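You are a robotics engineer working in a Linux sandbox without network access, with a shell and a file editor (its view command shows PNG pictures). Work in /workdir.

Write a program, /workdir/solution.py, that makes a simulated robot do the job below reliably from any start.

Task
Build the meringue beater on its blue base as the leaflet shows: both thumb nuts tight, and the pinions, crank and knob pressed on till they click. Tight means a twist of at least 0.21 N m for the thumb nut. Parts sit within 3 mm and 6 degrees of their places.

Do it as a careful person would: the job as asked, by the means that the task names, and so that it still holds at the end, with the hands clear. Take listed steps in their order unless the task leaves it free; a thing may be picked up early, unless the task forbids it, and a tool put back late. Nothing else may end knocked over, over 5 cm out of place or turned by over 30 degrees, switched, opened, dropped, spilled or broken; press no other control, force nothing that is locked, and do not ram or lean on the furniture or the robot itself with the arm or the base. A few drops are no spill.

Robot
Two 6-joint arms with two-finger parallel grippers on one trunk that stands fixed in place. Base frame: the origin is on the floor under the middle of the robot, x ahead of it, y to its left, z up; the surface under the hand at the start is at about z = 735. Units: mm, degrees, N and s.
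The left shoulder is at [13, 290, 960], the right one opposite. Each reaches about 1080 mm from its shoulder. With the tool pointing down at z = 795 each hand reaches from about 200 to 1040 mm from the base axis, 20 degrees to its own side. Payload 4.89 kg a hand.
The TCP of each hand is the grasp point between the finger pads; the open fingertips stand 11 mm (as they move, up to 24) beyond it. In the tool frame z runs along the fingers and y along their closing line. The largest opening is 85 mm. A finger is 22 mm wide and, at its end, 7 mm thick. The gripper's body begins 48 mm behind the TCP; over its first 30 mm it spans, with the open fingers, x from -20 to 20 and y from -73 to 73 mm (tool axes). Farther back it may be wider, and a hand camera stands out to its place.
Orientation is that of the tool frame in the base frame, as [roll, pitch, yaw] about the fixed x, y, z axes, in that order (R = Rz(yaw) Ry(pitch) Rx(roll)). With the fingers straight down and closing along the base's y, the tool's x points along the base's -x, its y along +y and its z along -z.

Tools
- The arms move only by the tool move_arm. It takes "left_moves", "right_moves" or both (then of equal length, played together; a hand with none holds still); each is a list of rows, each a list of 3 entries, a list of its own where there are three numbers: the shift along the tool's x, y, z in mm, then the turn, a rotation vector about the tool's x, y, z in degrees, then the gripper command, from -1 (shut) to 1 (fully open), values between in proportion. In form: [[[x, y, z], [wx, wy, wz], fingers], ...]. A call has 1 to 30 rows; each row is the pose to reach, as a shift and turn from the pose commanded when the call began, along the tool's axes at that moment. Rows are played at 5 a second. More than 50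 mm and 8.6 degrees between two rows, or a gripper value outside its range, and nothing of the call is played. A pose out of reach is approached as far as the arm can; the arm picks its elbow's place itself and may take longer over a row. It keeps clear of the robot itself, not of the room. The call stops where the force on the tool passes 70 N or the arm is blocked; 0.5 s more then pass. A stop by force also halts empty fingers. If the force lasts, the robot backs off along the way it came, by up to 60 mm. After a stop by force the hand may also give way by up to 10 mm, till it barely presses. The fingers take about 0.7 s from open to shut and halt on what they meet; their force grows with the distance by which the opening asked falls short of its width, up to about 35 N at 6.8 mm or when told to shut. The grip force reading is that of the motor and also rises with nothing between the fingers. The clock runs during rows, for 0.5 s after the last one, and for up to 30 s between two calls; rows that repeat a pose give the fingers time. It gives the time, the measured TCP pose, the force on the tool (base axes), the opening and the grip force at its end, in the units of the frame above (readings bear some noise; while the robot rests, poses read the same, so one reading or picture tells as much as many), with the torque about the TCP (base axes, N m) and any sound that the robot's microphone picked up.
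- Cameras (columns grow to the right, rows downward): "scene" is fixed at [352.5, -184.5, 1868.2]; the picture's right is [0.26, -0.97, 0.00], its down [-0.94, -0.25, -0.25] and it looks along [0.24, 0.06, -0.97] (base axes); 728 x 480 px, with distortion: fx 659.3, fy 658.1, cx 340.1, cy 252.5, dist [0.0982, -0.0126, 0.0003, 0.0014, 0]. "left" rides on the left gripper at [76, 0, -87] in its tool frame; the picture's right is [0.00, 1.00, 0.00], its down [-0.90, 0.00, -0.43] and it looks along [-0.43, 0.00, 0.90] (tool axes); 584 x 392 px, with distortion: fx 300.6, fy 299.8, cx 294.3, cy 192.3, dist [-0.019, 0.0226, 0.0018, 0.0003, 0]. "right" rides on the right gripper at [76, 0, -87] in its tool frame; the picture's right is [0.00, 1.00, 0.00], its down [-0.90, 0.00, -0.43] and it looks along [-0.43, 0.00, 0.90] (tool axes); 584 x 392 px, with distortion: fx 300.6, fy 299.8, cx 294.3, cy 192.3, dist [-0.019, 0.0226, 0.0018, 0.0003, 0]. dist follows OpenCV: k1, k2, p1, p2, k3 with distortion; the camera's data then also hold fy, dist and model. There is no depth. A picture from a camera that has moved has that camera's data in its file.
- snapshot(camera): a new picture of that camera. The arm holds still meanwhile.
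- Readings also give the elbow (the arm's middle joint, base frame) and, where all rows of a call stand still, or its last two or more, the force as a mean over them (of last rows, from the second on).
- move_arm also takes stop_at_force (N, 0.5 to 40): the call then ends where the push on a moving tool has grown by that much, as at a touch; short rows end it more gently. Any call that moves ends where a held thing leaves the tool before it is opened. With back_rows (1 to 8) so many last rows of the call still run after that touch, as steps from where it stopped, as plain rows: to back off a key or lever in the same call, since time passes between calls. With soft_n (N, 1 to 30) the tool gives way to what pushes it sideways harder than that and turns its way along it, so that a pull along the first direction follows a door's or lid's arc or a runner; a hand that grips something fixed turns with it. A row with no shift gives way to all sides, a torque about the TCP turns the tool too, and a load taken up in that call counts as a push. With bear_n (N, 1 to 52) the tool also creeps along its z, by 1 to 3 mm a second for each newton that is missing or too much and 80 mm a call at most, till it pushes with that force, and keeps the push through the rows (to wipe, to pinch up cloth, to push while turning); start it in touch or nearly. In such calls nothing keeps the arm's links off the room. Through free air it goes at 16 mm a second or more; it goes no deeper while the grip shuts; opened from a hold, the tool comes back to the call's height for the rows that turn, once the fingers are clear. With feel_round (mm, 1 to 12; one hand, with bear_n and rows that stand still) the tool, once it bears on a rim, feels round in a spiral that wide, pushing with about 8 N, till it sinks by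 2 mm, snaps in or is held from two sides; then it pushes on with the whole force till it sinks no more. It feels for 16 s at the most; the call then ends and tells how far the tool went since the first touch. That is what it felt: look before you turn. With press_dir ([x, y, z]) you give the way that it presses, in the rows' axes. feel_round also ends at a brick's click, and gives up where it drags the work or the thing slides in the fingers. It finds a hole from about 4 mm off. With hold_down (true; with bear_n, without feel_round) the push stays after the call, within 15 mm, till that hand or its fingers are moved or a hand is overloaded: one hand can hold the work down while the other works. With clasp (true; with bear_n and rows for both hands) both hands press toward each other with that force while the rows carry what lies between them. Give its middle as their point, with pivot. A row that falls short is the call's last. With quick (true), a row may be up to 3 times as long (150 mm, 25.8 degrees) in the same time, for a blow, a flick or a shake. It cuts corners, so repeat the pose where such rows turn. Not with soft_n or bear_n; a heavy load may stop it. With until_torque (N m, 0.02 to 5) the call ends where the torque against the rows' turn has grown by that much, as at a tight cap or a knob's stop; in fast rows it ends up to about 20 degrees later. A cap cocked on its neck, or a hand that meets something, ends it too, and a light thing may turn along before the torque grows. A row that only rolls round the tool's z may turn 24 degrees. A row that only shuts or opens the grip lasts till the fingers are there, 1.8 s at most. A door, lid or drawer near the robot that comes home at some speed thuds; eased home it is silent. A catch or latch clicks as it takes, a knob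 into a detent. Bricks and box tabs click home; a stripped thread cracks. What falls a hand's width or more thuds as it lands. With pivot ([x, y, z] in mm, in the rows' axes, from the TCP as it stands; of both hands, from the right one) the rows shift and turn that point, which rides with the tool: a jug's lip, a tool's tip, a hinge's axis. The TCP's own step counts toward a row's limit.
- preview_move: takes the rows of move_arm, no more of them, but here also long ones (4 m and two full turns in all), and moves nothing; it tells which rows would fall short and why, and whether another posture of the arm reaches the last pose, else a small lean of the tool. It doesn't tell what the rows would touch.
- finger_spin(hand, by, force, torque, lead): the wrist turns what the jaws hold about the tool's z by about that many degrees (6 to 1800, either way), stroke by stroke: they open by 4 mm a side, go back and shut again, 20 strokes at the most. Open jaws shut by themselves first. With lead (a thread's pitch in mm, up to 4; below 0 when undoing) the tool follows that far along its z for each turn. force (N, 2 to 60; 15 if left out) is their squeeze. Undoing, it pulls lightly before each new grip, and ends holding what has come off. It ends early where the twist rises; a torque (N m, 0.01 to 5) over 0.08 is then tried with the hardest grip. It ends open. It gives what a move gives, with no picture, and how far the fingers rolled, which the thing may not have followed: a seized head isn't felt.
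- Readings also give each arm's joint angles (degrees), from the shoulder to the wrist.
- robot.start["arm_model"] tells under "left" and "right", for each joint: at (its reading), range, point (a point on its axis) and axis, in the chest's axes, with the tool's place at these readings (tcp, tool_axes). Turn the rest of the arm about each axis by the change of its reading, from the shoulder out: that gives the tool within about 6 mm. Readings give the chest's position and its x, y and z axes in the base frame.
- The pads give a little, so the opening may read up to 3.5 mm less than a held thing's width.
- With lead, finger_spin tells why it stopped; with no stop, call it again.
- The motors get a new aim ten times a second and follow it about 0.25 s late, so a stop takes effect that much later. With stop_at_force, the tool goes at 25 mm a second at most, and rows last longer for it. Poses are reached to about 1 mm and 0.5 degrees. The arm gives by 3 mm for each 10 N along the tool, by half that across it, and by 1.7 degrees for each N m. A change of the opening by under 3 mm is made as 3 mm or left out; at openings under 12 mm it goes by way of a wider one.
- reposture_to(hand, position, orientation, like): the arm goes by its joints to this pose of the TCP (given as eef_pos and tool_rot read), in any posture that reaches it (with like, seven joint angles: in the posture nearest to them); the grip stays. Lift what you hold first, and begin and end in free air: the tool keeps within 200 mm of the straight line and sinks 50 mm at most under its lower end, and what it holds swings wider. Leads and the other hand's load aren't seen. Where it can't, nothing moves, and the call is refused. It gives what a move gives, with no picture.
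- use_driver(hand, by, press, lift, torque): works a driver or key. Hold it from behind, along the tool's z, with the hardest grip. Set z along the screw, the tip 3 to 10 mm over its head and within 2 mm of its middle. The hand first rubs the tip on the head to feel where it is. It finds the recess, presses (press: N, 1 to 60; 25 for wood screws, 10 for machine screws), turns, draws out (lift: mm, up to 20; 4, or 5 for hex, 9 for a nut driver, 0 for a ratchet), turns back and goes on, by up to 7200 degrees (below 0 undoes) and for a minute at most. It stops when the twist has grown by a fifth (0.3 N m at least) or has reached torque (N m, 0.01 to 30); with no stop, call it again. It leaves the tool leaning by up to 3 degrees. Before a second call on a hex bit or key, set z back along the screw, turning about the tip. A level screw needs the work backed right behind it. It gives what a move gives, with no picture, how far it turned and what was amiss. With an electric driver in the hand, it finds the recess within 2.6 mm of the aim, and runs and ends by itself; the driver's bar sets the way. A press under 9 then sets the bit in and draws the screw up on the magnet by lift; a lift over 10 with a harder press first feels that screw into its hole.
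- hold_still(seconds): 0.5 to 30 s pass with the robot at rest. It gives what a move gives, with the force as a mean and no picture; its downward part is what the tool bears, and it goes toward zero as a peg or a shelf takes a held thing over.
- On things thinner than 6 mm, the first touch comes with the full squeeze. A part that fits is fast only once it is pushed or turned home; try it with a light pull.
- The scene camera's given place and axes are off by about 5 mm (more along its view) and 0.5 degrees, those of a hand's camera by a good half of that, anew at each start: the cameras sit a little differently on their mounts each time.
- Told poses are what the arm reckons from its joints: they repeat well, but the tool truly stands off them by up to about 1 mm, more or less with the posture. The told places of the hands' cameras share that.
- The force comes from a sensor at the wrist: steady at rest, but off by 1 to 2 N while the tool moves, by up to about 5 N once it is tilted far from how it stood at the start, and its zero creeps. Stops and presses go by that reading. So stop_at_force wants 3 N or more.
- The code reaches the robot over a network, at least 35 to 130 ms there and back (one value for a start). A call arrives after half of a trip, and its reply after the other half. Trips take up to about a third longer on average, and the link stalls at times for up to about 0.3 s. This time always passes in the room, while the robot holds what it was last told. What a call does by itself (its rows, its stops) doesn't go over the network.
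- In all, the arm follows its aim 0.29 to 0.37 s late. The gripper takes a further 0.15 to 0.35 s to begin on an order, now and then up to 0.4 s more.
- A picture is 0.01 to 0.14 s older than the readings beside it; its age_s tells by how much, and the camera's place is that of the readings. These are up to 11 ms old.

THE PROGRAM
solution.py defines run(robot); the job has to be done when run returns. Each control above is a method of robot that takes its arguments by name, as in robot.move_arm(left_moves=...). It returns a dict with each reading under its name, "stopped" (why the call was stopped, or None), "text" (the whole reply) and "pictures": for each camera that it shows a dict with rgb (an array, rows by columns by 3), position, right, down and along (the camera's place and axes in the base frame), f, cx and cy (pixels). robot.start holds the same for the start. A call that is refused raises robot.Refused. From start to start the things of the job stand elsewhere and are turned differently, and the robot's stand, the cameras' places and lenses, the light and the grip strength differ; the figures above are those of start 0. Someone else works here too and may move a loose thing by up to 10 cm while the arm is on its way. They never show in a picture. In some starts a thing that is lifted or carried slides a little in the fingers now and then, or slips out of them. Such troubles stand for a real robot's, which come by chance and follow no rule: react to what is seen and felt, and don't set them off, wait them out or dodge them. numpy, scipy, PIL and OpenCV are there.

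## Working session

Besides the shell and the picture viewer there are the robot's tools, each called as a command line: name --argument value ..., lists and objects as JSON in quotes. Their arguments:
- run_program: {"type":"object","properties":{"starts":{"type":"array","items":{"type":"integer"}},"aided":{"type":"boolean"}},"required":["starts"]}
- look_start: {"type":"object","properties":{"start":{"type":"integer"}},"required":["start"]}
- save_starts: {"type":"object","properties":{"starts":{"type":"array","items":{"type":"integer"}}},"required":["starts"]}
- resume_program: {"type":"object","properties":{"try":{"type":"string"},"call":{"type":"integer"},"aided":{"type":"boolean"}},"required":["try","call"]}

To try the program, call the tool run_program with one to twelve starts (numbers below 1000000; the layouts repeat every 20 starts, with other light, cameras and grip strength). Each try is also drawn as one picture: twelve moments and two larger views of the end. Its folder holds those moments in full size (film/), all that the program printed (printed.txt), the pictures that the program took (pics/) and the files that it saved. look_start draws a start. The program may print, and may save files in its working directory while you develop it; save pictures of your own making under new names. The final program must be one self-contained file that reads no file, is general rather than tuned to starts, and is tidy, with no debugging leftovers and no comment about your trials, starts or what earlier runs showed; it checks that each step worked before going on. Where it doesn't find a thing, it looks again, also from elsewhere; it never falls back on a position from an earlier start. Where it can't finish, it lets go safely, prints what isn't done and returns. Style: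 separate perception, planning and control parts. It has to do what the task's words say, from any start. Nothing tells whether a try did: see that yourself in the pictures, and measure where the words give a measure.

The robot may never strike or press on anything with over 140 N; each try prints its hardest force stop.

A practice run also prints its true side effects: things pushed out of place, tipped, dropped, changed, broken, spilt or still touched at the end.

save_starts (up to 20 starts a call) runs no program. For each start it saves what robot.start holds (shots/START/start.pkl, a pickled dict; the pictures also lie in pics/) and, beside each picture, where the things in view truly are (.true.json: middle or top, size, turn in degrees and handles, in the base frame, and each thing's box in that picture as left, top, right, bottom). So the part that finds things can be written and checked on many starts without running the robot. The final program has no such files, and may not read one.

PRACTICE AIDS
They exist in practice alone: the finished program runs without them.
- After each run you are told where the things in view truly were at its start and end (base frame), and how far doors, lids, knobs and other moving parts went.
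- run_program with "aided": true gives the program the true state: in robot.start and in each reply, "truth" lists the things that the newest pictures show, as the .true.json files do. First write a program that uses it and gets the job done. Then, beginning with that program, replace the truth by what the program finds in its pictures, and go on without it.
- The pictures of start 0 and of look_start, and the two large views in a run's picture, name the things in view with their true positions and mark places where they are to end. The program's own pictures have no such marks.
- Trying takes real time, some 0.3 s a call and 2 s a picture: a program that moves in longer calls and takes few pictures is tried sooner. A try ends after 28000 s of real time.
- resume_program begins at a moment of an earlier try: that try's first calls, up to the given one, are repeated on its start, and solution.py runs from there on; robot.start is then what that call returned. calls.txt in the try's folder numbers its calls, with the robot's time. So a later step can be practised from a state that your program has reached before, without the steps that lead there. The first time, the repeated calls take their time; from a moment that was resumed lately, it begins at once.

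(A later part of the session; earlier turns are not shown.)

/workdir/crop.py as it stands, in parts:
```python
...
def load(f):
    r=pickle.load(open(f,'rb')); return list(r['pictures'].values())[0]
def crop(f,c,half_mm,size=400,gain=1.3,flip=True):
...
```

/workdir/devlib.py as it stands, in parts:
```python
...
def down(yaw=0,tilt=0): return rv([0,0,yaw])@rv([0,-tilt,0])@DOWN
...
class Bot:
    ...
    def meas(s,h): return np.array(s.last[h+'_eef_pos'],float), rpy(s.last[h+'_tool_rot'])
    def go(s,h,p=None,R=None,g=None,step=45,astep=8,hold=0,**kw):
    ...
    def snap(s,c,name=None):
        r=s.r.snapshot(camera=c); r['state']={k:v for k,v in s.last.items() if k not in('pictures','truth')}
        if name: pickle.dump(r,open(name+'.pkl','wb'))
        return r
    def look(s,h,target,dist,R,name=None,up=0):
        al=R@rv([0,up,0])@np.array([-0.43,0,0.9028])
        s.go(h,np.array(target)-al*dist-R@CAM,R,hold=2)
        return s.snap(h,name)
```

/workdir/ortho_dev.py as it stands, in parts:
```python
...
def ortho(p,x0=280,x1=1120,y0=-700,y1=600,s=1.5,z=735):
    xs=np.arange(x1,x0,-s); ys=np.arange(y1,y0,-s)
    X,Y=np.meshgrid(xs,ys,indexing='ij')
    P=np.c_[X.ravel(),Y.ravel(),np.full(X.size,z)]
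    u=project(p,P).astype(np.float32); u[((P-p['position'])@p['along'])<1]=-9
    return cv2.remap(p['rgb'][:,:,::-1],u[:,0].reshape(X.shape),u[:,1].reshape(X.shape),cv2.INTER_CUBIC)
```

```bash
mkdir -p /workdir/src; cd /workdir; cat > src/10_geometry.py <<'EOF'
# ----------------------------------------------------------------------------
# Geometry: poses are 4 x 4 matrices, lengths are mm, angles are degrees
# ----------------------------------------------------------------------------

UP = np.array([0.0, 0.0, 1.0])


def pose(position=(0, 0, 0), rotation=None):
    T = np.eye(4)
    T[:3, 3] = position
    if rotation is not None:
        T[:3, :3] = rotation
    return T


def turn(x=0.0, y=0.0, z=0.0):
    """The pose that turns by a rotation vector."""
    return pose(rotation=cv2.Rodrigues(np.radians([float(x), float(y), float(z)]))[0])


def shift(x=0.0, y=0.0, z=0.0):
    return pose((x, y, z))


def inverse(T):
    return pose(-T[:3, :3].T @ T[:3, 3], T[:3, :3].T)


def apply(T, points):
    return np.asarray(points, float) @ T[:3, :3].T + T[:3, 3]


def rotation_vector(T):
    return Rotation.from_matrix(T[:3, :3]).as_rotvec(degrees=True)


def heading(T):
    """The direction of a pose's x axis, seen from above."""
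    return np.degrees(np.arctan2(T[1, 0], T[0, 0]))


def tilt(T):
    """The angle between a pose's z axis and the vertical."""
    return np.degrees(np.arccos(np.clip(T[2, 2], -1, 1)))


def wrap(angle, period=360.0):
    return (angle + period / 2) % period - period / 2


def norm(v):
    return np.linalg.norm(v, axis=-1)


def unit(v):
    return v / (norm(v)[..., None] + 1e-12)


def about(point, T):
    """The motion T, carried out about the given point."""
    return shift(*point) @ T @ shift(*-np.asarray(point, float))


def blend(A, B, t):
    """The pose at fraction t of the straight way from A to B."""
    T = A @ turn(*(t * rotation_vector(inverse(A) @ B)))
    T[:3, 3] = (1 - t) * A[:3, 3] + t * B[:3, 3]
    return T


def circle(x, y, radius, count=72):
    a = np.linspace(0, 2 * np.pi, count, endpoint=False)
    return np.c_[x + radius * np.cos(a), y + radius * np.sin(a)]


def rectangle(x0, y0, x1, y1):
    return np.array([(x0, y0), (x1, y0), (x1, y1), (x0, y1)], float)


def hull(*circles):
    """The convex outline round circles given as (x, y, radius)."""
    points = np.vstack([circle(*c) for c in circles])
    return points[ConvexHull(points).vertices]


def resample(outline, spacing):
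    """Evenly spaced points of a closed, anticlockwise outline, and its directions there."""
    closed = np.vstack([outline, outline[:1]])
    sides = np.diff(closed, axis=0)
    run = np.r_[0, np.cumsum(norm(sides))]
    count = max(int(round(run[-1] / spacing)), 12)
    at = (np.arange(count) + 0.5) * run[-1] / count
    side = np.searchsorted(run, at) - 1
    along = unit(sides[side])
    return closed[side] + along * (at - run[side])[:, None], along


class Field:
    """The signed distance to a flat figure, tabulated on a grid."""

    def __init__(self, outline, holes=()):
        self.cell = max(0.2, np.ptp(outline, axis=0).max() / 600)
        self.corner = outline.min(0) - 6
        self.size = np.ceil((outline.max(0) + 6 - self.corner) / self.cell).astype(int)
        inside = np.zeros(self.size[::-1], np.uint8)
        for figure, value in [(outline, 1)] + [(hole, 0) for hole in holes]:
            grid = np.round((figure - self.corner) / self.cell * 16).astype(np.int32)
            cv2.fillPoly(inside, [grid], value, shift=4)
        outward = cv2.distanceTransform(1 - inside, cv2.DIST_L2, 5)
        inward = cv2.distanceTransform(inside, cv2.DIST_L2, 5)
        self.table = (outward - np.maximum(inward - 1, 0)) * self.cell

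    def __call__(self, u, v):
        u, v = (u - self.corner[0]) / self.cell, (v - self.corner[1]) / self.cell
        i, j = np.clip(u, 0, self.size[0] - 1), np.clip(v, 0, self.size[1] - 1)
        du, dv = np.abs(u - i) * self.cell, np.abs(v - j) * self.cell
        near = self.table[(j + 0.5).astype(int), (i + 0.5).astype(int)]
        return np.where(du + dv > 0, np.hypot(du, dv) + near * np.where(du * dv > 0, 0.6, 1.0), near)


class Shape:
    """A solid made of turned and of extruded pieces, with the edges that a camera sees of it."""

    def __init__(self, spacing=2.0):
        self.spacing = spacing
        self.pieces = []
        self.cones = []
        self.points = np.zeros((0, 3))
        self.tangents = np.zeros((0, 3))
        self.skin = np.zeros((0, 3))

    def line(self, outline, z, spacing=None):
        """Adds a closed, level edge."""
        flat, along = resample(outline, spacing or self.spacing)
        self.points = np.vstack([self.points, np.c_[flat, np.full(len(flat), z)]])
        self.tangents = np.vstack([self.tangents, np.c_[along, np.zeros(len(flat))]])
        return self

    def upright(self, x, y, z0, z1):
        """Adds a vertical edge."""
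        z = np.arange(z0 + self.spacing / 2, z1, self.spacing)
        self.points = np.vstack([self.points, np.c_[np.full(len(z), x), np.full(len(z), y), z]])
        self.tangents = np.vstack([self.tangents, np.tile(UP, (len(z), 1))])
        return self

    def turned(self, profile, rims=(), sides=True, x=0.0, y=0.0, solid=True):
        """Adds a body of revolution. profile: (radius, z) corners, from the bottom round the
        outside to the top; rims: which of them show as circles; sides: whether its flanks show."""
        profile = np.array(profile, float)
        if solid:
            mirrored = profile.copy()
            mirrored[profile[:, 0] == 0, 0] = -5
            self.pieces.append((Field(mirrored), (x, y), None))
        for r, z in profile[list(rims)]:
            self.line(circle(x, y, r), z)
        for (r0, z0), (r1, z1) in zip(profile[:-1], profile[1:]):
            if sides and z1 - z0 >= 2.5:
                self.cones.append((x, y, r0, z0, r1, z1))
            for t in np.linspace(0, 1, int(np.hypot(r1 - r0, z1 - z0) / 6) + 2):
                r, z = r0 + t * (r1 - r0), z0 + t * (z1 - z0)
                ring = circle(x, y, r, int(r) + 4)
                self.skin = np.vstack([self.skin, np.c_[ring, np.full(len(ring), z)]])
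        return self

    def extruded(self, outline, z0, z1, holes=(), edges=True, corners=False):
        """Adds a plate with round holes (x, y, radius)."""
        self.pieces.append((Field(outline, [circle(*hole) for hole in holes]), None, (z0, z1)))
        for z in (z0, z1) if edges else ():
            for figure in [outline] + [circle(*hole) for hole in holes]:
                self.line(figure, z)
        for x, y in outline if corners else ():
            self.upright(x, y, z0, z1)
        rim = np.vstack([resample(outline, 6.0)[0], outline[:4]])
        for z in np.linspace(z0, z1, int((z1 - z0) / 6) + 2):
            self.skin = np.vstack([self.skin, np.c_[rim, np.full(len(rim), z)]])
        return self

    @cached_property
    def bounds(self):
        return self.skin.min(0), self.skin.max(0)

    @cached_property
    def middle(self):
        return (self.bounds[0] + self.bounds[1]) / 2

    def distance(self, points, reach=np.inf):
        """The signed distance of points; beyond the given reach, only a lower bound of it."""
        low, high = self.bounds
        result = norm(np.maximum(np.maximum(low - points, points - high), 0))
        near = result <= reach
        x, y, z = points[near].T
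        best = np.full(len(x), np.inf)
        for field, axis, span in self.pieces:
            if axis is not None:
                d = field(np.hypot(x - axis[0], y - axis[1]), z)
            else:
                flat, high = field(x, y), np.maximum(span[0] - z, z - span[1])
                d = np.where((flat > 0) & (high > 0), np.hypot(flat, high), np.maximum(flat, high))
            best = np.minimum(best, d)
        result[near] = best
        return result

    def edges(self, eye):
        """Points and directions of all edges and silhouettes, for an eye in the shape's frame."""
        points, tangents = [self.points], [self.tangents]
        for x, y, r0, z0, r1, z1 in self.cones:
            dx, dy = eye[0] - x, eye[1] - y
            cosine = (r0 + (r1 - r0) / (z1 - z0) * (eye[2] - z0)) / max(np.hypot(dx, dy), 1e-6)
            if abs(cosine) >= 0.98:
                continue
            count = max(int((z1 - z0) / self.spacing), 1)
            t = ((np.arange(count) + 0.5) / count)[:, None]
            for sign in (-1, 1):
                a = np.arctan2(dy, dx) + sign * np.arccos(cosine)
                low = np.array([x + r0 * np.cos(a), y + r0 * np.sin(a), z0])
                high = np.array([x + r1 * np.cos(a), y + r1 * np.sin(a), z1])
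                points.append(low + t * (high - low))
                tangents.append(np.tile(unit(high - low), (count, 1)))
        return np.vstack(points), np.vstack(tangents)
EOF
cat > src/00_head.py <<'EOF'
"""Builds the meringue beater on its base, in the order of the leaflet."""

from dataclasses import dataclass, field
from functools import cached_property, lru_cache

import cv2
import numpy as np
from scipy.spatial import ConvexHull
from scipy.spatial.transform import Rotation
EOF
cat > meas.py <<'EOF'
"""dev: overlay + dimension fitting"""
import pickle, numpy as np, cv2
for f in ('00_head','10_geometry'): exec(open(f'/workdir/src/{f}.py').read())
from scipy.optimize import least_squares
np.set_printoptions(precision=2,suppress=True,linewidth=170)
class V:
    def __init__(s,f):
        r=pickle.load(open(f,'rb')); s.hand,p=list(r['pictures'].items())[0]; s.p=p; s.name=f.split('/')[-1][:-4]
        s.state=r.get('state'); s.truth=r.get('truth')
        U,_,W=np.linalg.svd(np.c_[p['right'],p['down'],p['along']])
        s.told=pose(p['position'],U@W); s.T=s.told
        s.im=cv2.GaussianBlur(p['rgb'].astype(np.float32),(0,0),0.6)
    def proj(s,X,T=None):
        p=s.p; C=apply(inverse(s.T if T is None else T),X); x=C[:,0]/C[:,2]; y=C[:,1]/C[:,2]
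        k1,k2,p1,p2,k3=p['dist']; r=x*x+y*y; k=1+k1*r+k2*r*r
        return np.c_[p['cx']+p['f']*(x*k+2*p1*x*y+p2*(r+2*x*x)),p['cy']+p['fy']*(y*k+p1*(r+2*y*y)+2*p2*x*y)]
    def ray(s,u,v):
        p=s.p; K=np.array([[p['f'],0,p['cx']],[0,p['fy'],p['cy']],[0,0,1]])
        x,y=cv2.undistortPoints(np.array([[[u,v]]],float),K,np.array(p['dist']))[0,0]
        return s.T[:3,:3]@np.array([x,y,1])
    def at(s,u,v,z):
        d=s.ray(u,v); return s.T[:3,3]+d*(z-s.T[2,3])/d[2]
STEPS=np.r_[np.arange(0.8,12,0.8),np.arange(12,60,2.5),np.arange(60,220,5)]
def visible(shape,P,eye):
    Q=P[:,None]+unit(eye-P)[:,None]*STEPS[:,None]
    return (shape.distance(Q.reshape(-1,3),0).reshape(len(P),-1)>-0.25).all(1)
def show(v,shape,T,half,size=500,c=None,gain=1.3,draw=True):
    c=apply(T,shape.middle if c is None else c); u=v.proj(c[None])[0]; d=(c-v.T[:3,3])@v.T[:3,2]
    s=-size/(2*half*v.p['f']/d); M=np.array([[s,0,size/2-s*u[0]],[0,s,size/2-s*u[1]]])
    im=np.clip(cv2.warpAffine(v.p['rgb'][:,:,::-1],M,(size,size),flags=cv2.INTER_CUBIC)*gain,0,255).astype(np.uint8)
    eye=apply(inverse(T),v.T[:3,3]); P,_=shape.edges(eye); P=P[visible(shape,P,eye)]
    for q in v.proj(apply(T,P))*s+M[:,2] if draw else []: cv2.circle(im,tuple(np.round(q*8).astype(int)),8,(0,255,0),-1,cv2.LINE_AA,3)
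    cv2.putText(im,v.name,(3,14),0,0.5,(0,255,255),1)
    return im
def grid(ims,n,out):
    ims=list(ims)
    while len(ims)%n: ims.append(np.zeros_like(ims[0]))
    cv2.imwrite(out,np.vstack([np.hstack(ims[i:i+n]) for i in range(0,len(ims),n)]))
def find_edges(v,P,Tn,L):
    u=v.proj(P); t=unit(v.proj(P+0.1*Tn)-u); n=np.c_[t[:,1],-t[:,0]]
    o=np.arange(-L-1,L+1.01,0.25); prof=0
    for a in (-0.7,0,0.7):
        q=(u[:,None]+n[:,None]*o[:,None]+a*t[:,None]).astype(np.float32)
        prof=prof+cv2.remap(v.im,q[...,0],q[...,1],cv2.INTER_CUBIC,borderMode=cv2.BORDER_REPLICATE)/3
    g=norm(prof[:,4:]-prof[:,:-4]); oo=o[2:-2]
    pk=(g[:,1:-1]>=g[:,:-2])&(g[:,1:-1]>g[:,2:])
    sc=np.where(pk,g[:,1:-1]*np.exp(-(oo[1:-1]/L)**2),0); k=sc.argmax(1)+1; i=np.arange(len(P))
    a,b,c=g[i,k-1],g[i,k],g[i,k+1]; off=oo[k]+0.25*0.5*(a-c)/np.minimum(a-2*b+c,-1e-6)
    h,w=v.im.shape[:2]
    ok=(sc.max(1)>5)&(u[:,0]>3)&(u[:,0]<w-4)&(u[:,1]>3)&(u[:,1]<h-4)
    return u+n*off[:,None],n,ok*np.minimum(b/20,1)
EOF
python3 -c "
from meas import *
d='runs/003_start0/'
# ortho crops with mm grid for first dimension guesses
def orth(v,c,z,half,size,yaw):
    T=shift(c[0],c[1],z)@turn(z=yaw); g=np.linspace(-half,half,size); X,Y=np.meshgrid(g,-g)
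    u=v.proj(apply(T,np.c_[X.ravel(),Y.ravel(),0*X.ravel()])).astype(np.float32).reshape(size,size,2)
    im=cv2.remap(v.p['rgb'][:,:,::-1],u[...,0],u[...,1],cv2.INTER_CUBIC)
    st=20 if half>50 else 5
    for k in np.arange(-(half//st)*st,half+1,st):
        q=int((k+half)/(2*half)*(size-1)); 
        cv2.line(im,(q,0),(q,8),(0,255,0)); cv2.putText(im,str(int(k)),(q-8,20),0,0.35,(0,255,0)); cv2.line(im,(0,size-1-q),(8,size-1-q),(0,255,0)); cv2.putText(im,str(int(k)),(10,size-q+3),0,0.35,(0,255,0))
        for k2 in np.arange(-(half//st)*st,half+1,st): im[size-1-int((k2+half)/(2*half)*(size-1)),q]=(0,255,0)
    return im
grid([orth(V(d+'deck_top.pkl'),[731,-307],741,110,660,-93),orth(V(d+'bridge_top.pkl'),[615,-305],757,110,660,-90)],2,'tmp/a.png')
"
```

```text
(no output)
```

View /workdir/tmp/a.png

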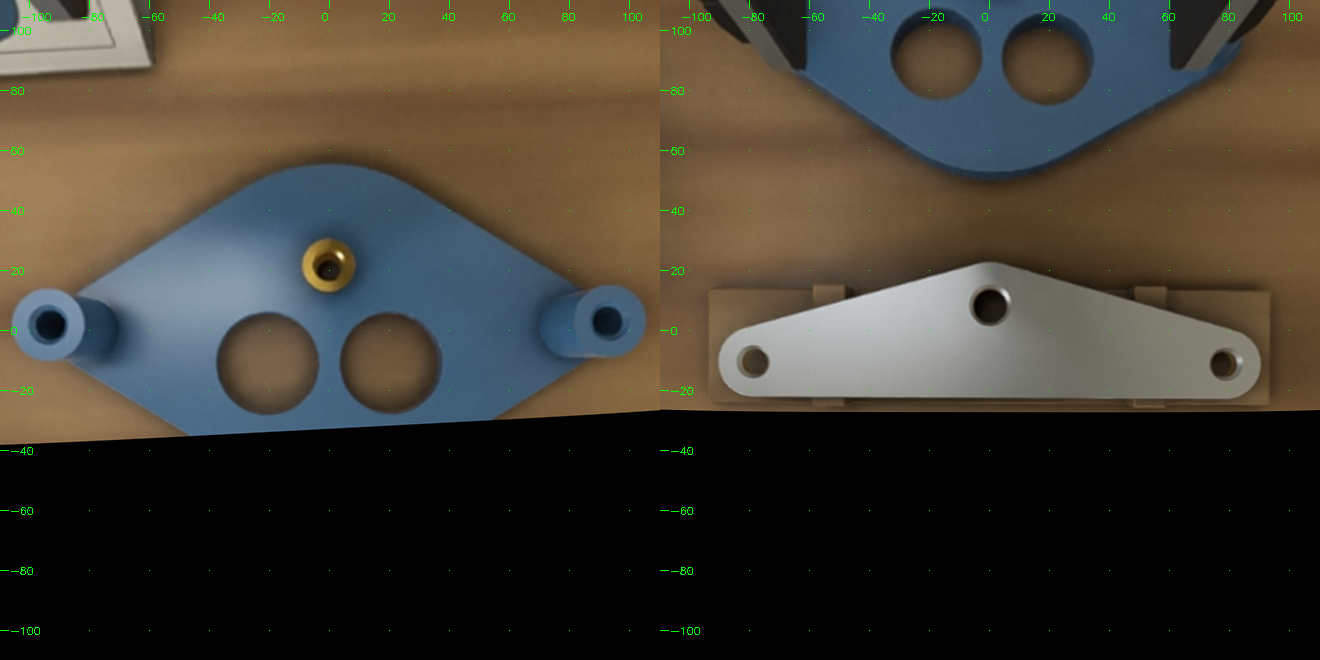

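```bash
cd /workdir; cat >> meas.py <<'EOF'
import builtins
class Dummy:
    def __init__(s,*a): pass
def light(fn,d):
    global Field
    F=Field; Field=Dummy
    try: return fn(**d)
    finally: Field=F
class Item:
    def __init__(s,name,fn,dims,T,views,free='xyw',fixed=(),tool=False):
        s.name=name; s.fn=fn; s.dims=dict(dims); s.T=T; s.views=views; s.free=free; s.keys=[k for k in dims if k not in fixed]; s.tool=tool
def delta(T,free,x):
    d=dict(zip(free,x)); D=turn(d.get('u',0),d.get('v',0),d.get('w',0))
    N=T.copy(); N[:3,:3]=D[:3,:3]@T[:3,:3]; N[:3,3]+=[d.get(k,0) for k in 'xyz']; return N
def bundle(items,mounts,Ls=(8,5,3,2,1.5,1.2,1.2),slack=0.25,verbose=True,fixmount=False):
    views=[]
    for it in items:
        for v in it.views:
            if v not in views: views.append(v)
    for v in views:
        v.key=getattr(v,'key',v.hand); mounts.setdefault(v.key,np.zeros(6)); v.e=getattr(v,'e',np.zeros(3))
    keys=list(mounts); off={}; n=0
    for k in keys: off[k]=n; n+=6
    for v in views: off[id(v)]=n; n+=3
    for it in items: off[id(it)]=n; n+=len(it.free)+len(it.keys)
    camT=lambda v,m,e: shift(*e)@v.told@shift(*m[:3])@turn(*m[3:])
    for L in Ls:
        H=np.zeros((n,n)); b=np.zeros(n); stat={}
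        for k in keys:
            w=1/np.array([3,3,3,.4,.4,.4])**2*(1e6 if fixmount else 1); i=np.arange(6)+off[k]; H[i,i]+=w; b[i]-=w*mounts[k]*(not fixmount)
        for v in views:
            v.T=camT(v,mounts[v.key],v.e); i=np.arange(3)+off[id(v)]; H[i,i]+=1/slack**2; b[i]-=v.e/slack**2
        for it in items:
            sh=it.fn(**it.dims); o=off[id(it)]; nf=len(it.free)
            i=np.arange(o+nf,o+nf+len(it.keys)); H[i,i]+=1/(0.1 if L>4 else 1.0)**2; i=np.arange(o,o+nf); H[i,i]+=0.02
            pert=[[light(it.fn,{**it.dims,k:it.dims[k]+h}) for h in (0.01,-0.01)] for k in it.keys]; rs=[]
            for v in it.views:
                eye=apply(inverse(it.T),v.T[:3,3]); P,Tn=sh.edges(eye); N0=len(P); vis=visible(sh,P,eye)&((apply(it.T,P)-v.T[:3,3])@v.T[:3,2]>20)
                P,Tn=P[vis],Tn[vis]; W=apply(it.T,P)
                if not len(P): continue
                q,nn,w=find_edges(v,W,Tn@it.T[:3,:3].T,L)
                f=lambda W,T=None: ((v.proj(W,T)-q)*nn).sum(1)
                r=f(W); w=w/(1+(r/(0.3*L))**2)**2; J=np.zeros((len(P),n)); m=mounts[v.key]
                for j in range(6): J[:,off[v.key]+j]=(f(W,camT(v,m+0.01*np.eye(6)[j],v.e))-r)/0.01
                for j in range(3): J[:,off[id(v)]+j]=(f(W,camT(v,m,v.e+0.01*np.eye(3)[j]))-r)/0.01
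                for j in range(nf): J[:,o+j]=(f(apply(delta(it.T,it.free,0.01*np.eye(nf)[j]),P))-r)/0.01
                for j,(a,c) in enumerate(pert):
                    for s_,h in ((a,0.01),(c,-0.01)):
                        P2=s_.edges(eye)[0]
                        if len(P2)==N0 and np.abs(P2[vis]-P).max()<0.5: J[:,o+nf+j]=(f(apply(it.T,P2[vis]))-r)/h; break
                H+=J.T@(J*w[:,None])/0.5**2; b-=J.T@(w*r)/0.5**2
                rs.append((round(float(np.sqrt((w*r*r).sum()/(w.sum()+1e-9))),2),round(float(w.mean()),2)))
            stat[it.name]=rs
        x=np.linalg.solve(H,b); sd=np.sqrt(np.diag(np.linalg.inv(H)))
        for k in keys: mounts[k]=mounts[k]+x[off[k]:off[k]+6]
        for v in views: v.e=v.e+x[off[id(v)]:off[id(v)]+3]; v.T=camT(v,mounts[v.key],v.e)
        for it in items:
            o=off[id(it)]; nf=len(it.free); it.T=delta(it.T,it.free,x[o:o+nf])
            for j,k in enumerate(it.keys): it.dims[k]+=x[o+nf+j]
    if verbose:
        for k in keys: print('mount',k,mounts[k],sd[off[k]:off[k]+6])
        print('slack',np.std([v.e for v in views],0))
        for it in items:
            o=off[id(it)]+len(it.free)
            print(it.name,it.T[:3,3],'yaw %.2f tilt %.1f'%(heading(it.T),tilt(it.T)),' '.join(f'{k}={it.dims[k]:.2f}'+('?' if sd[o+j]>0.25 else '') for j,k in enumerate(it.keys)),np.mean(stat[it.name],0))
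def teeth(count,root,tip,w_root,w_tip):
    pts=[]
    for k in range(count):
        a=2*np.pi*k/count; c,s=np.cos(a),np.sin(a); mid=(root+tip)/2
        for r,w in ((root,-w_root),(mid,-w_root),(tip,-w_tip),(tip,w_tip),(mid,w_root),(root,w_root)):
            pts.append((r*c-w*s,r*s+w*c))
    return np.array(pts)
EOF
cat > m1.py <<'EOF'
from meas import *
d='runs/003_start0/'; L={}
def vs(*n): return [L.setdefault(k,None) or L.__setitem__(k,V(d+k+'.pkl')) or L[k] for k in n]
def hullc(*cs):
    P=hull(*cs); k=np.argmax(P[:,0]+1e-3*P[:,1]); return np.roll(P,-k,0)
def deck(px,er,my,mr,t,hx,hy,hr,sr,sh,sb,by,br,bh,bb):
    s=Shape(2); s.extruded(hullc((px,0,er),(-px,0,er),(0,my,mr),(0,-my,mr)),0,t,[(hx,hy,hr),(-hx,hy,hr)])
    for x in (px,-px): s.turned([(sb,t),(sr,t),(sr,sh),(sb,sh)],rims=(1,2,3),x=x)
    return s.turned([(bb,t),(br,t),(br,bh),(bb,bh)],rims=(1,2,3),y=by)
def bridge(px,er,gy,gr,t,h1,h2):
    return Shape(2).extruded(hullc((px,0,er),(-px,0,er),(0,gy,gr)),0,t,[(px,0,h1),(-px,0,h1),(0,gy,h2)])
def base(a,b,c,t,ri,ro,rh,px,fr,fh,r1,z1,r2,z2):
    s=Shape(3); s.extruded(hullc(*[(i*(a-c),j*(b-c),c) for i in (1,-1) for j in (1,-1)]),0,t)
    s.turned([(ri,t),(ro,t),(ro,rh),(ri,rh)],rims=(0,1,2,3),sides=False)
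    for x in (px,-px): s.turned([(0,t),(fr,t),(fr,fh),(r1,fh),(r1,z1),(r2,z1),(r2,z2),(0,z2)],rims=(1,2,4,6),x=x)
    return s
def nut(r,z0,z1,b): return Shape(1).turned([(b,z0),(r,z0),(r,z1),(b,z1)],rims=(1,2,3))
def pinion(root,tip,wr,wt,t,hr,h,b):
    return Shape(0.7).extruded(teeth(11,root,tip,wr,wt),0,t).turned([(b,t),(hr,t),(hr,h),(b,h)],rims=(2,3))
def gear(root,tip,wr,wt,z0,z1,hd,hr,r1,z2,r2,z3):
    s=Shape(1).extruded(teeth(30,root,tip,wr,wt),z0,z1,[(x,y,hr) for x,y in circle(0,0,hd,6)])
    return s.turned([(0,z1),(r1,z1),(r1,z2),(r2,z2),(r2,z3),(0,z3)],rims=(1,2,4))
def crank(hr,hh,b,l,w,t,br,bh,pr,ph):
    s=Shape(1).turned([(b,0),(hr,0),(hr,hh),(0,hh)],rims=(0,1,2))
    s.extruded(rectangle(0,-w,l,w),0,t)
    return s.turned([(0,0),(br,0),(br,bh),(pr,bh),(pr,ph),(0,ph)],rims=(1,2,4),x=l)
at=lambda x,y,z,w: shift(x,y,z)@turn(z=w)
items=[Item('deck',deck,dict(px=82,er=13,my=12,mr=45,t=6,hx=21,hy=-11,hr=17.5,sr=11,sh=34,sb=5,by=21,br=8,bh=16,bb=5),at(731,-307,735,-93),vs('deck_top','deck_0')),
 Item('bridge',bridge,dict(px=82,er=12,gy=20,gr=16,t=6,h1=5.5,h2=6.5),at(603,-305,751,-90),vs('bridge_top','bridge_0','bridge_-90')),
 Item('nut',nut,dict(r=13.8,z0=5,z1=16,b=4.2),at(521,-8,735,0),vs('nut_top','nut_0'),'xy',fixed=['z1']),
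 Item('pinion',pinion,dict(root=7.2,tip=10.6,wr=1.3,wt=0.7,t=10,hr=7,h=16,b=4.3),at(565,-131,735,48),vs('pinion_top','pinion_-10'),fixed=['h']),
 Item('gear',gear,dict(root=23.5,tip=27,wr=1.3,wt=.7,z0=14,z1=24,hd=15,hr=4.2,r1=5,z2=42,r2=3.3,z3=55),at(525,-447,735,151),vs('gear_top','gear_0','gear_60')),
 Item('base',base,dict(a=106,b=66,c=22,t=12,ri=51,ro=54,rh=16,px=82,fr=10,fh=17,r1=7,z1=128,r2=4,z2=188),at(686,-58,735,-86),vs('base_top','base_side','post_side')),
 Item('crank',crank,dict(hr=10,hh=19,b=4.3,l=48,w=6,t=7,br=8,bh=8,pr=2.6,ph=26),at(410,-201,744,50)@turn(x=90)@turn(z=-2.4)@shift(-23,0,-13),vs('crank_top','crank_0','crank_50','crank_-40','crank_140'),'xyzuvw')]
M={'right':np.array([0,0,-4.,0,0,0])}
if __name__=='__main__':
    bundle(items[:5],M)
    bundle(items,M,Ls=(6,4,3,2,2,1.5,1.2,1.2))
    pickle.dump((M,[(it.dims,it.T) for it in items]),open('tmp/m1.pkl','wb'))
    ims=[]
    for it,half,k in zip(items,(105,105,20,16,36,130,42),((1,),(1,),(1,),(0,1),(0,1),(1,2),(1,4))):
        ims+=[show(it.views[j],it.fn(**it.dims),it.T,half if it.views[j].name!='post_side' else 50,420,c=None if it.views[j].name!='post_side' else (82,0,160)) for j in k]
    grid(ims,4,'tmp/a.png')
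EOF
time python3 m1.py
```

```text
mount right [-0.42  0.39 -4.17 -0.04  0.03  0.07] [0.28 0.21 0.41 0.04 0.08 0.07]
slack [0.23 0.11 0.2 ]
deck [ 730.39 -306.92  735.  ] yaw -92.64 tilt 0.0 px=81.49 er=12.94 my=2.53? mr=53.40? t=7.23 hx=20.90 hy=-11.89 hr=17.35 sr=10.43 sh=33.32 sb=5.65 by=19.87 br=8.16 bh=17.76? bb=5.26 [0.17 0.46]
bridge [ 602.82 -305.12  751.  ] yaw -90.34 tilt 0.0 px=82.17 er=12.09 gy=19.24 gr=15.89 t=3.87 h1=5.71 h2=6.37 [0.14 0.57]
nut [520.44  -9.12 735.  ] yaw 0.00 tilt 0.0 r=13.55 z0=6.00 b=4.00 [0.21 0.34]
pinion [ 565.36 -131.47  735.  ] yaw 48.86 tilt 0.0 root=6.74? tip=10.25 wr=1.59 wt=0.83 t=10.06 hr=6.56 b=3.84 [0.27 0.08]
gear [ 524.24 -447.71  735.  ] yaw 151.40 tilt 0.0 root=24.82 tip=26.82 wr=1.38 wt=0.18 z0=15.99? z1=24.05? hd=15.34 hr=4.19 r1=5.48 z2=42.72? r2=3.53 z3=56.11? [0.22 0.2 ]
mount right [-0.26  0.96 -5.02  0.08  0.01  0.06] [0.15 0.16 0.34 0.02 0.04 0.03]
slack [0.35 0.19 0.25]
deck [ 730.26 -306.81  735.  ] yaw -92.65 tilt 0.0 px=81.73 er=12.95 my=0.02? mr=55.91? t=7.53 hx=20.97 hy=-11.94 hr=17.41 sr=10.45 sh=33.75 sb=5.69 by=19.65 br=8.36 bh=18.31? bb=5.23 [0.19 0.41]
bridge [ 602.75 -305.    751.  ] yaw -90.35 tilt 0.0 px=82.41 er=12.12 gy=19.26 gr=15.97 t=4.31 h1=5.75 h2=6.36 [0.13 0.58]
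nut [520.25  -9.01 735.  ] yaw 0.00 tilt 0.0 r=13.68 z0=7.06 b=4.04 [0.21 0.39]
pinion [ 565.54 -131.34  735.  ] yaw 49.02 tilt 0.0 root=5.46? tip=10.38 wr=1.78 wt=0.96 t=10.03 hr=6.49 b=3.50 [0.21 0.12]
gear [ 524.02 -447.59  735.  ] yaw 151.58 tilt 0.0 root=25.19 tip=26.99 wr=1.43 wt=-0.02? z0=16.00? z1=23.60? hd=15.44 hr=4.25 r1=5.50 z2=42.46? r2=3.55 z3=55.97? [0.16 0.34]
base [686.46 -58.57 735.  ] yaw -85.67 tilt 0.0 a=106.73 b=66.23 c=26.27 t=11.91 ri=53.37 ro=53.54 rh=15.51 px=82.61 fr=9.12 fh=18.07 r1=6.93 z1=129.49? r2=3.98 z2=187.98? [0.18 0.34]
crank [ 384.86 -210.01  743.81] yaw 50.52 tilt 89.7 hr=10.03 hh=19.55 b=4.44 l=47.99 w=5.06 t=7.83 br=8.01 bh=9.02 pr=2.30 ph=26.33 [0.18 0.31]
real	0m6.677s
user	0m12.186s
sys	0m0.251s
```

View /workdir/tmp/a.png

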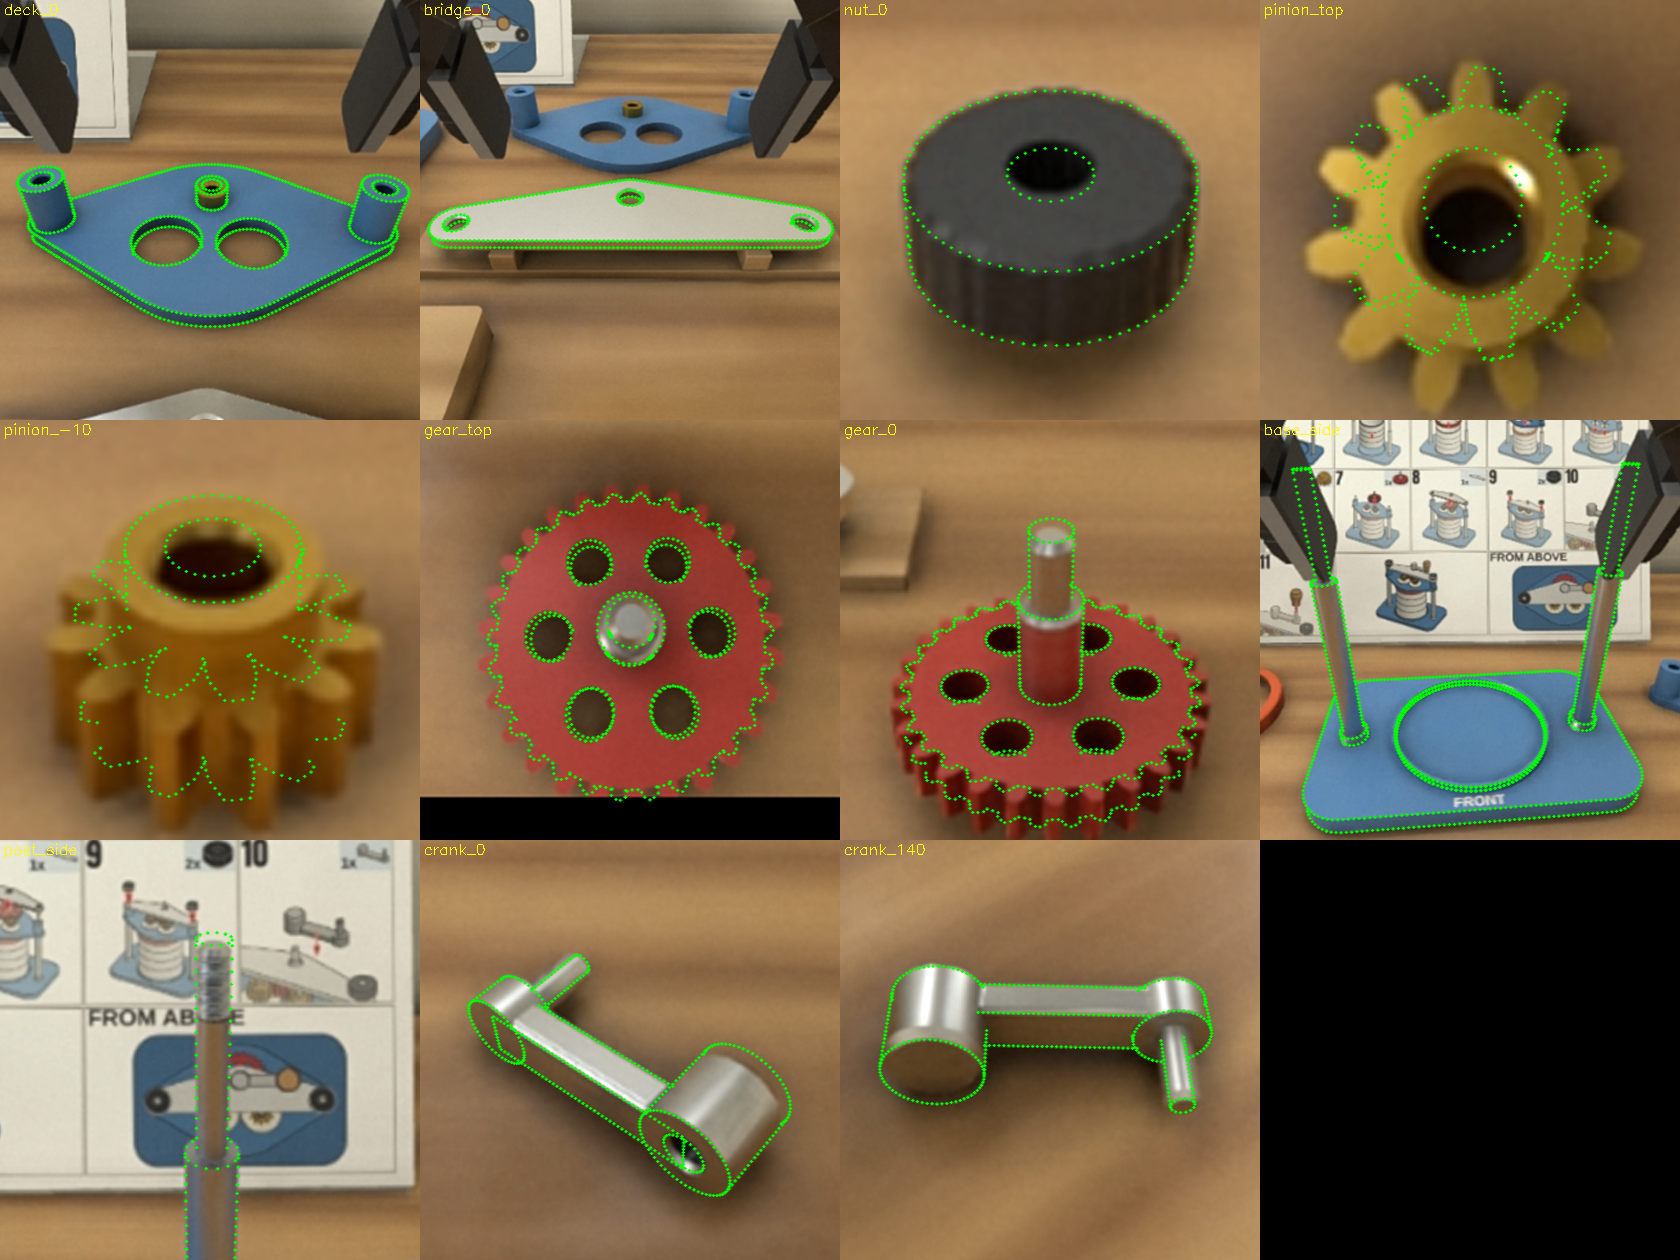

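```bash
cd /workdir
cat > solution.py <<'EOF'
import sys, os, time
sys.path.insert(0,'/workdir')
from devlib import *
def run(robot):
    b=Bot(robot)
    b.go('left',[300,480,1100]); b.go('right',[300,-480,1100])
    first=abs(robot.start['pictures']['scene']['f']-554.2)<0.1
    for h,s in (('left',1),('right',-1)):
        b.go(h,[450,-50*s*0-100,1000])
        c=np.array([451,-150,745.])
        k=0
        for yaw,tl,d,up in [(0,0,300,12),(0,0,170,12),(60*s,0,170,12),(120*s,0,170,12),(60*s,0,250,0),(-60*s,0,170,12),(-130*s,0,170,12),(-60*s,30,200,0),(0,30,200,0),(0,-20,170,0)]:
            yaw0=-40 if h=='left' else 40
            b.go(h,None,down(yaw0+yaw*0.5+ (b.yaw*0.5 if k else yaw*0.5),0),hold=0); b.yaw=yaw
            b.look(h,c,d,down(yaw0+yaw,tl),f'{h}{k}',up=up); k+=1
        b.go(h,[420,0,1000],down(0))
        b.go(h,[380,s*250,900],down(0))
        for g in (1,0.5,0,-0.5,-0.8,-1):
            b.go(h,g=g,hold=5); b.snap(h,f'{h}_g{g}')
        if first and h=='right':
            for g in (-1,-0.5,0,0.5,1):
                b.go(h,[380,-400,800],g=g,hold=4)
                b.go(h,[380,-400,765],hold=1)
                r=b.go(h,[380,-400,735],step=1.5,stop_at_force=5)
                r=robot.hold_still(seconds=1); print(g,r[h+'_width'],r[h+'_eef_pos'],r[h+'_ft_force'])
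        b.go(h,[380,s*300,1000],g=1)
        b.go(h,[300,s*480,1100])
    if first:
        R=down(-90,65)
        b.go('left',[450,300,1100],down(-90))
        b.go('left',[450,130,1080],R,hold=2)
        for k,(yaw,g) in enumerate([(0,1),(0,-0.3),(0,-1),(90,1),(45,1)]):
            b.go('right',[450,-150,960],down(yaw),g=g,hold=5); b.snap('left',f'hand{k}')
EOF
```

```text
(no output)
```

run_program --starts '[3,23,43,63]' --aided true

```text
start 3: the program ran to its end; ended at 190 s after 128 calls; force stops 0; side effects: none; picture: runs/005_start3/film.png
truly, at the start (base frame, mm): beater base middle [679.0, -57.0, 829.0], turned -90.0 degrees; beater jar middle [547.0, 397.0, 791.0], turned 25.0 degrees; jar seal middle [693.0, 143.0, 741.0], turned -105.0 degrees; gear deck middle [739.0, -307.0, 752.0], turned -95.0 degrees; beater whisk middle [771.0, 184.0, 805.0], turned -127.0 degrees; beater whisk middle [785.0, 18.0, 805.0], turned 3.0 degrees; red drive gear middle [451.0, -176.0, 763.0], turned 151.0 degrees; gear bridge middle [631.0, -290.0, 754.0], turned -90.0 degrees; brass pinion middle [451.0, -100.0, 743.0], turned 104.0 degrees; brass pinion middle [498.0, 190.0, 743.0], turned -110.0 degrees; thumb nut middle [555.0, -359.0, 743.0], turned 159.0 degrees; thumb nut middle [543.0, -20.0, 743.0], turned 30.0 degrees; beater crank middle [453.0, -278.0, 744.0], turned 41.0 degrees; wooden crank knob middle [328.0, 49.0, 746.0], turned 116.0 degrees; bridge rest middle [625.0, -290.0, 743.0], turned -90.0 degrees; gear block middle [537.0, -225.0, 744.0], turned -90.0 degrees
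truly, at the end (base frame, mm): beater base middle [679.0, -57.0, 829.0], turned -90.0 degrees; beater jar middle [547.0, 397.0, 791.0], turned 25.0 degrees; jar seal middle [693.0, 143.0, 741.0], turned -105.0 degrees; gear deck middle [739.0, -307.0, 752.0], turned -95.0 degrees; beater whisk middle [771.0, 184.0, 805.0], turned -127.0 degrees; beater whisk middle [785.0, 18.0, 805.0], turned 3.0 degrees; red drive gear middle [451.0, -176.0, 763.0], turned 151.0 degrees; gear bridge middle [631.0, -290.0, 754.0], turned -90.0 degrees; brass pinion middle [451.0, -100.0, 743.0], turned 104.0 degrees; brass pinion middle [498.0, 190.0, 743.0], turned -110.0 degrees; thumb nut middle [555.0, -359.0, 743.0], turned 159.0 degrees; thumb nut middle [543.0, -20.0, 743.0], turned 30.0 degrees; beater crank middle [453.0, -278.0, 744.0], turned 41.0 degrees; wooden crank knob middle [328.0, 49.0, 746.0], turned 116.0 degrees; gear block middle [537.0, -225.0, 744.0], turned -90.0 degrees; bridge rest middle [625.0, -290.0, 743.0], turned -90.0 degrees
STOP stopped in row 7 (right hand): the force on the tool changed by as much as was asked; the commanded pose now lies on the row's line, as far along as the tool got
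-1 0.0 [380.4, -399.6, 759.1] [0.4, 0.5, 0.1]
STOP stopped in row 6 (right hand): the force on the tool changed by as much as was asked; the commanded pose now lies on the row's line, as far along as the tool got
-0.5 20.9 [379.9, -400.1, 759.2] [0.2, 0.2, 0.2]
STOP stopped in row 8 (right hand): the force on the tool changed by as much as was asked; the commanded pose now lies on the row's line, as far along as the tool got
0 42.8 [379.7, -399.7, 757.1] [-0.1, 0.2, 0.6]
STOP stopped in row 10 (right hand): the force on the tool changed by as much as was asked; the commanded pose now lies on the row's line, as far along as the tool got
0.5 64.0 [379.9, -400.3, 752.8] [0.3, 0.5, 0.8]
STOP stopped in row 16 (right hand): the force on the tool changed by as much as was asked; the commanded pose now lies on the row's line, as far along as the tool got
1 85.3 [380.5, -400.3, 745.9] [0.4, 0.4, 0.9]

start 23: the program ran to its end; ended at 132 s after 96 calls; force stops 0; side effects: none; picture: runs/005_start23/film.png
truly, at the start (base frame, mm): beater base middle [679.0, -57.0, 829.0], turned -90.0 degrees; beater jar middle [547.0, 396.0, 791.0], turned 25.0 degrees; jar seal middle [693.0, 143.0, 741.0], turned -105.0 degrees; gear deck middle [739.0, -307.0, 752.0], turned -95.0 degrees; beater whisk middle [771.0, 184.0, 805.0], turned -127.0 degrees; beater whisk middle [785.0, 18.0, 805.0], turned 3.0 degrees; red drive gear middle [451.0, -176.0, 763.0], turned 151.0 degrees; gear bridge middle [631.0, -290.0, 754.0], turned -90.0 degrees; brass pinion middle [451.0, -100.0, 743.0], turned 104.0 degrees; brass pinion middle [499.0, 189.0, 743.0], turned -110.0 degrees; thumb nut middle [555.0, -360.0, 743.0], turned 159.0 degrees; thumb nut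 middle [543.0, -21.0, 743.0], turned 30.0 degrees; beater crank middle [453.0, -278.0, 744.0], turned 41.0 degrees; wooden crank knob middle [328.0, 49.0, 746.0], turned 116.0 degrees; whisk rack middle [685.0, 305.0, 800.0], turned -90.0 degrees; gear block middle [537.0, -225.0, 744.0], turned -90.0 degrees
truly, at the end (base frame, mm): beater base middle [679.0, -57.0, 829.0], turned -90.0 degrees; beater jar middle [547.0, 396.0, 791.0], turned 25.0 degrees; jar seal middle [693.0, 143.0, 741.0], turned -105.0 degrees; gear deck middle [739.0, -307.0, 752.0], turned -95.0 degrees; beater whisk middle [771.0, 184.0, 805.0], turned -127.0 degrees; beater whisk middle [785.0, 18.0, 805.0], turned 3.0 degrees; red drive gear middle [451.0, -176.0, 763.0], turned 151.0 degrees; gear bridge middle [631.0, -290.0, 754.0], turned -90.0 degrees; brass pinion middle [451.0, -100.0, 743.0], turned 104.0 degrees; brass pinion middle [499.0, 189.0, 743.0], turned -110.0 degrees; thumb nut middle [555.0, -360.0, 743.0], turned 159.0 degrees; thumb nut middle [543.0, -21.0, 743.0], turned 30.0 degrees; beater crank middle [453.0, -278.0, 744.0], turned 41.0 degrees; wooden crank knob middle [328.0, 49.0, 746.0], turned 116.0 degrees

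start 43: the program ran to its end; ended at 127 s after 96 calls; force stops 0; side effects: none; picture: runs/005_start43/film.png
truly, at the start (base frame, mm): beater base middle [679.0, -57.0, 829.0], turned -90.0 degrees; beater jar middle [547.0, 397.0, 791.0], turned 25.0 degrees; jar seal middle [693.0, 143.0, 741.0], turned -105.0 degrees; gear deck middle [739.0, -307.0, 752.0], turned -95.0 degrees; beater whisk middle [771.0, 184.0, 805.0], turned -127.0 degrees; beater whisk middle [785.0, 18.0, 805.0], turned 3.0 degrees; red drive gear middle [451.0, -176.0, 763.0], turned 151.0 degrees; gear bridge middle [631.0, -290.0, 754.0], turned -90.0 degrees; brass pinion middle [451.0, -100.0, 743.0], turned 104.0 degrees; brass pinion middle [498.0, 190.0, 743.0], turned -110.0 degrees; thumb nut middle [555.0, -359.0, 743.0], turned 159.0 degrees; thumb nut middle [543.0, -20.0, 743.0], turned 30.0 degrees; beater crank middle [453.0, -278.0, 744.0], turned 41.0 degrees; wooden crank knob middle [328.0, 49.0, 746.0], turned 116.0 degrees; whisk rack middle [685.0, 305.0, 800.0], turned -90.0 degrees; bridge rest middle [625.0, -290.0, 743.0], turned -90.0 degrees
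truly, at the end (base frame, mm): beater base middle [679.0, -57.0, 829.0], turned -90.0 degrees; beater jar middle [547.0, 397.0, 791.0], turned 25.0 degrees; jar seal middle [693.0, 143.0, 741.0], turned -105.0 degrees; gear deck middle [739.0, -307.0, 752.0], turned -95.0 degrees; beater whisk middle [771.0, 184.0, 805.0], turned -127.0 degrees; beater whisk middle [785.0, 18.0, 805.0], turned 3.0 degrees; red drive gear middle [451.0, -176.0, 763.0], turned 151.0 degrees; gear bridge middle [631.0, -290.0, 754.0], turned -90.0 degrees; brass pinion middle [451.0, -100.0, 743.0], turned 104.0 degrees; brass pinion middle [498.0, 190.0, 743.0], turned -110.0 degrees; thumb nut middle [555.0, -359.0, 743.0], turned 159.0 degrees; thumb nut middle [543.0, -20.0, 743.0], turned 30.0 degrees; beater crank middle [453.0, -278.0, 744.0], turned 41.0 degrees; wooden crank knob middle [328.0, 49.0, 746.0], turned 116.0 degrees

start 63: the program ran to its end; ended at 134 s after 96 calls; force stops 0; side effects: none; picture: runs/005_start63/film.png
truly, at the start (base frame, mm): beater base middle [679.0, -57.0, 829.0], turned -90.0 degrees; beater jar middle [547.0, 396.0, 791.0], turned 25.0 degrees; jar seal middle [693.0, 143.0, 741.0], turned -105.0 degrees; gear deck middle [739.0, -307.0, 752.0], turned -95.0 degrees; beater whisk middle [771.0, 184.0, 805.0], turned -127.0 degrees; beater whisk middle [785.0, 18.0, 805.0], turned 3.0 degrees; red drive gear middle [451.0, -176.0, 763.0], turned 151.0 degrees; gear bridge middle [631.0, -290.0, 754.0], turned -90.0 degrees; brass pinion middle [451.0, -100.0, 743.0], turned 104.0 degrees; brass pinion middle [499.0, 189.0, 743.0], turned -110.0 degrees; thumb nut middle [555.0, -360.0, 743.0], turned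 159.0 degrees; thumb nut middle [543.0, -21.0, 743.0], turned 30.0 degrees; beater crank middle [453.0, -278.0, 744.0], turned 41.0 degrees; wooden crank knob middle [328.0, 49.0, 746.0], turned 116.0 degrees; whisk rack middle [685.0, 305.0, 800.0], turned -90.0 degrees; bridge rest middle [625.0, -290.0, 743.0], turned -90.0 degrees
truly, at the end (base frame, mm): beater base middle [679.0, -57.0, 829.0], turned -90.0 degrees; beater jar middle [547.0, 396.0, 791.0], turned 25.0 degrees; jar seal middle [693.0, 143.0, 741.0], turned -105.0 degrees; gear deck middle [739.0, -307.0, 752.0], turned -95.0 degrees; beater whisk middle [771.0, 184.0, 805.0], turned -127.0 degrees; beater whisk middle [785.0, 18.0, 805.0], turned 3.0 degrees; red drive gear middle [451.0, -176.0, 763.0], turned 151.0 degrees; gear bridge middle [631.0, -290.0, 754.0], turned -90.0 degrees; brass pinion middle [451.0, -100.0, 743.0], turned 104.0 degrees; brass pinion middle [499.0, 189.0, 743.0], turned -110.0 degrees; thumb nut middle [555.0, -360.0, 743.0], turned 159.0 degrees; thumb nut middle [543.0, -21.0, 743.0], turned 30.0 degrees; beater crank middle [453.0, -278.0, 744.0], turned 41.0 degrees; wooden crank knob middle [328.0, 49.0, 746.0], turned 116.0 degrees
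```

```bash
cd /workdir
python3 -c "
from meas import *
d='runs/005_start3/'
ims=[]
for k in (0,1,2,3):
    v=V(d+f'hand{k}.pkl'); s=v.state
    T=pose(s['right_eef_pos'],Rotation.from_euler('xyz',s['right_tool_rot'],degrees=True).as_matrix())
    # rectify onto vertical plane through the TCP (y=const)
    g=np.linspace(-130,130,520); zz=np.linspace(260,-40,600); X,Z=np.meshgrid(g,zz)
    P=T[:3,3]+np.c_[X.ravel(),0*X.ravel(),Z.ravel()]
    u=v.proj(P).astype(np.float32).reshape(600,520,2)
    im=np.clip(cv2.remap(v.p['rgb'][:,:,::-1],u[...,0],u[...,1],cv2.INTER_CUBIC)*1.6,0,255).astype(np.uint8)
    for a in range(-120,121,20):
        cv2.putText(im,str(a),(int((a+130)*2)-8,595),0,0.35,(0,255,0))
        for z in range(-20,261,20): cv2.circle(im,(int((a+130)*2),int((260-z)*2)),1,(0,255,0)); cv2.putText(im,str(z),(2,int((260-z)*2)+3),0,0.35,(0,255,0))
    ims.append(im)
grid([ims[0],ims[3],ims[2]],3,'tmp/a.png')
ims=[np.clip(V(f'runs/005_start{s}/{n}.pkl').p['rgb'][:,:,::-1]*1.5,0,255).astype(np.uint8) for s,n in ((3,'left_g1'),(3,'left_g0'),(3,'left_g-1'),(23,'right_g1'),(43,'right_g-0.5'),(63,'right_g-0.8'))]
grid(ims,3,'tmp/b.png')
"
```

```text
(no output)
```

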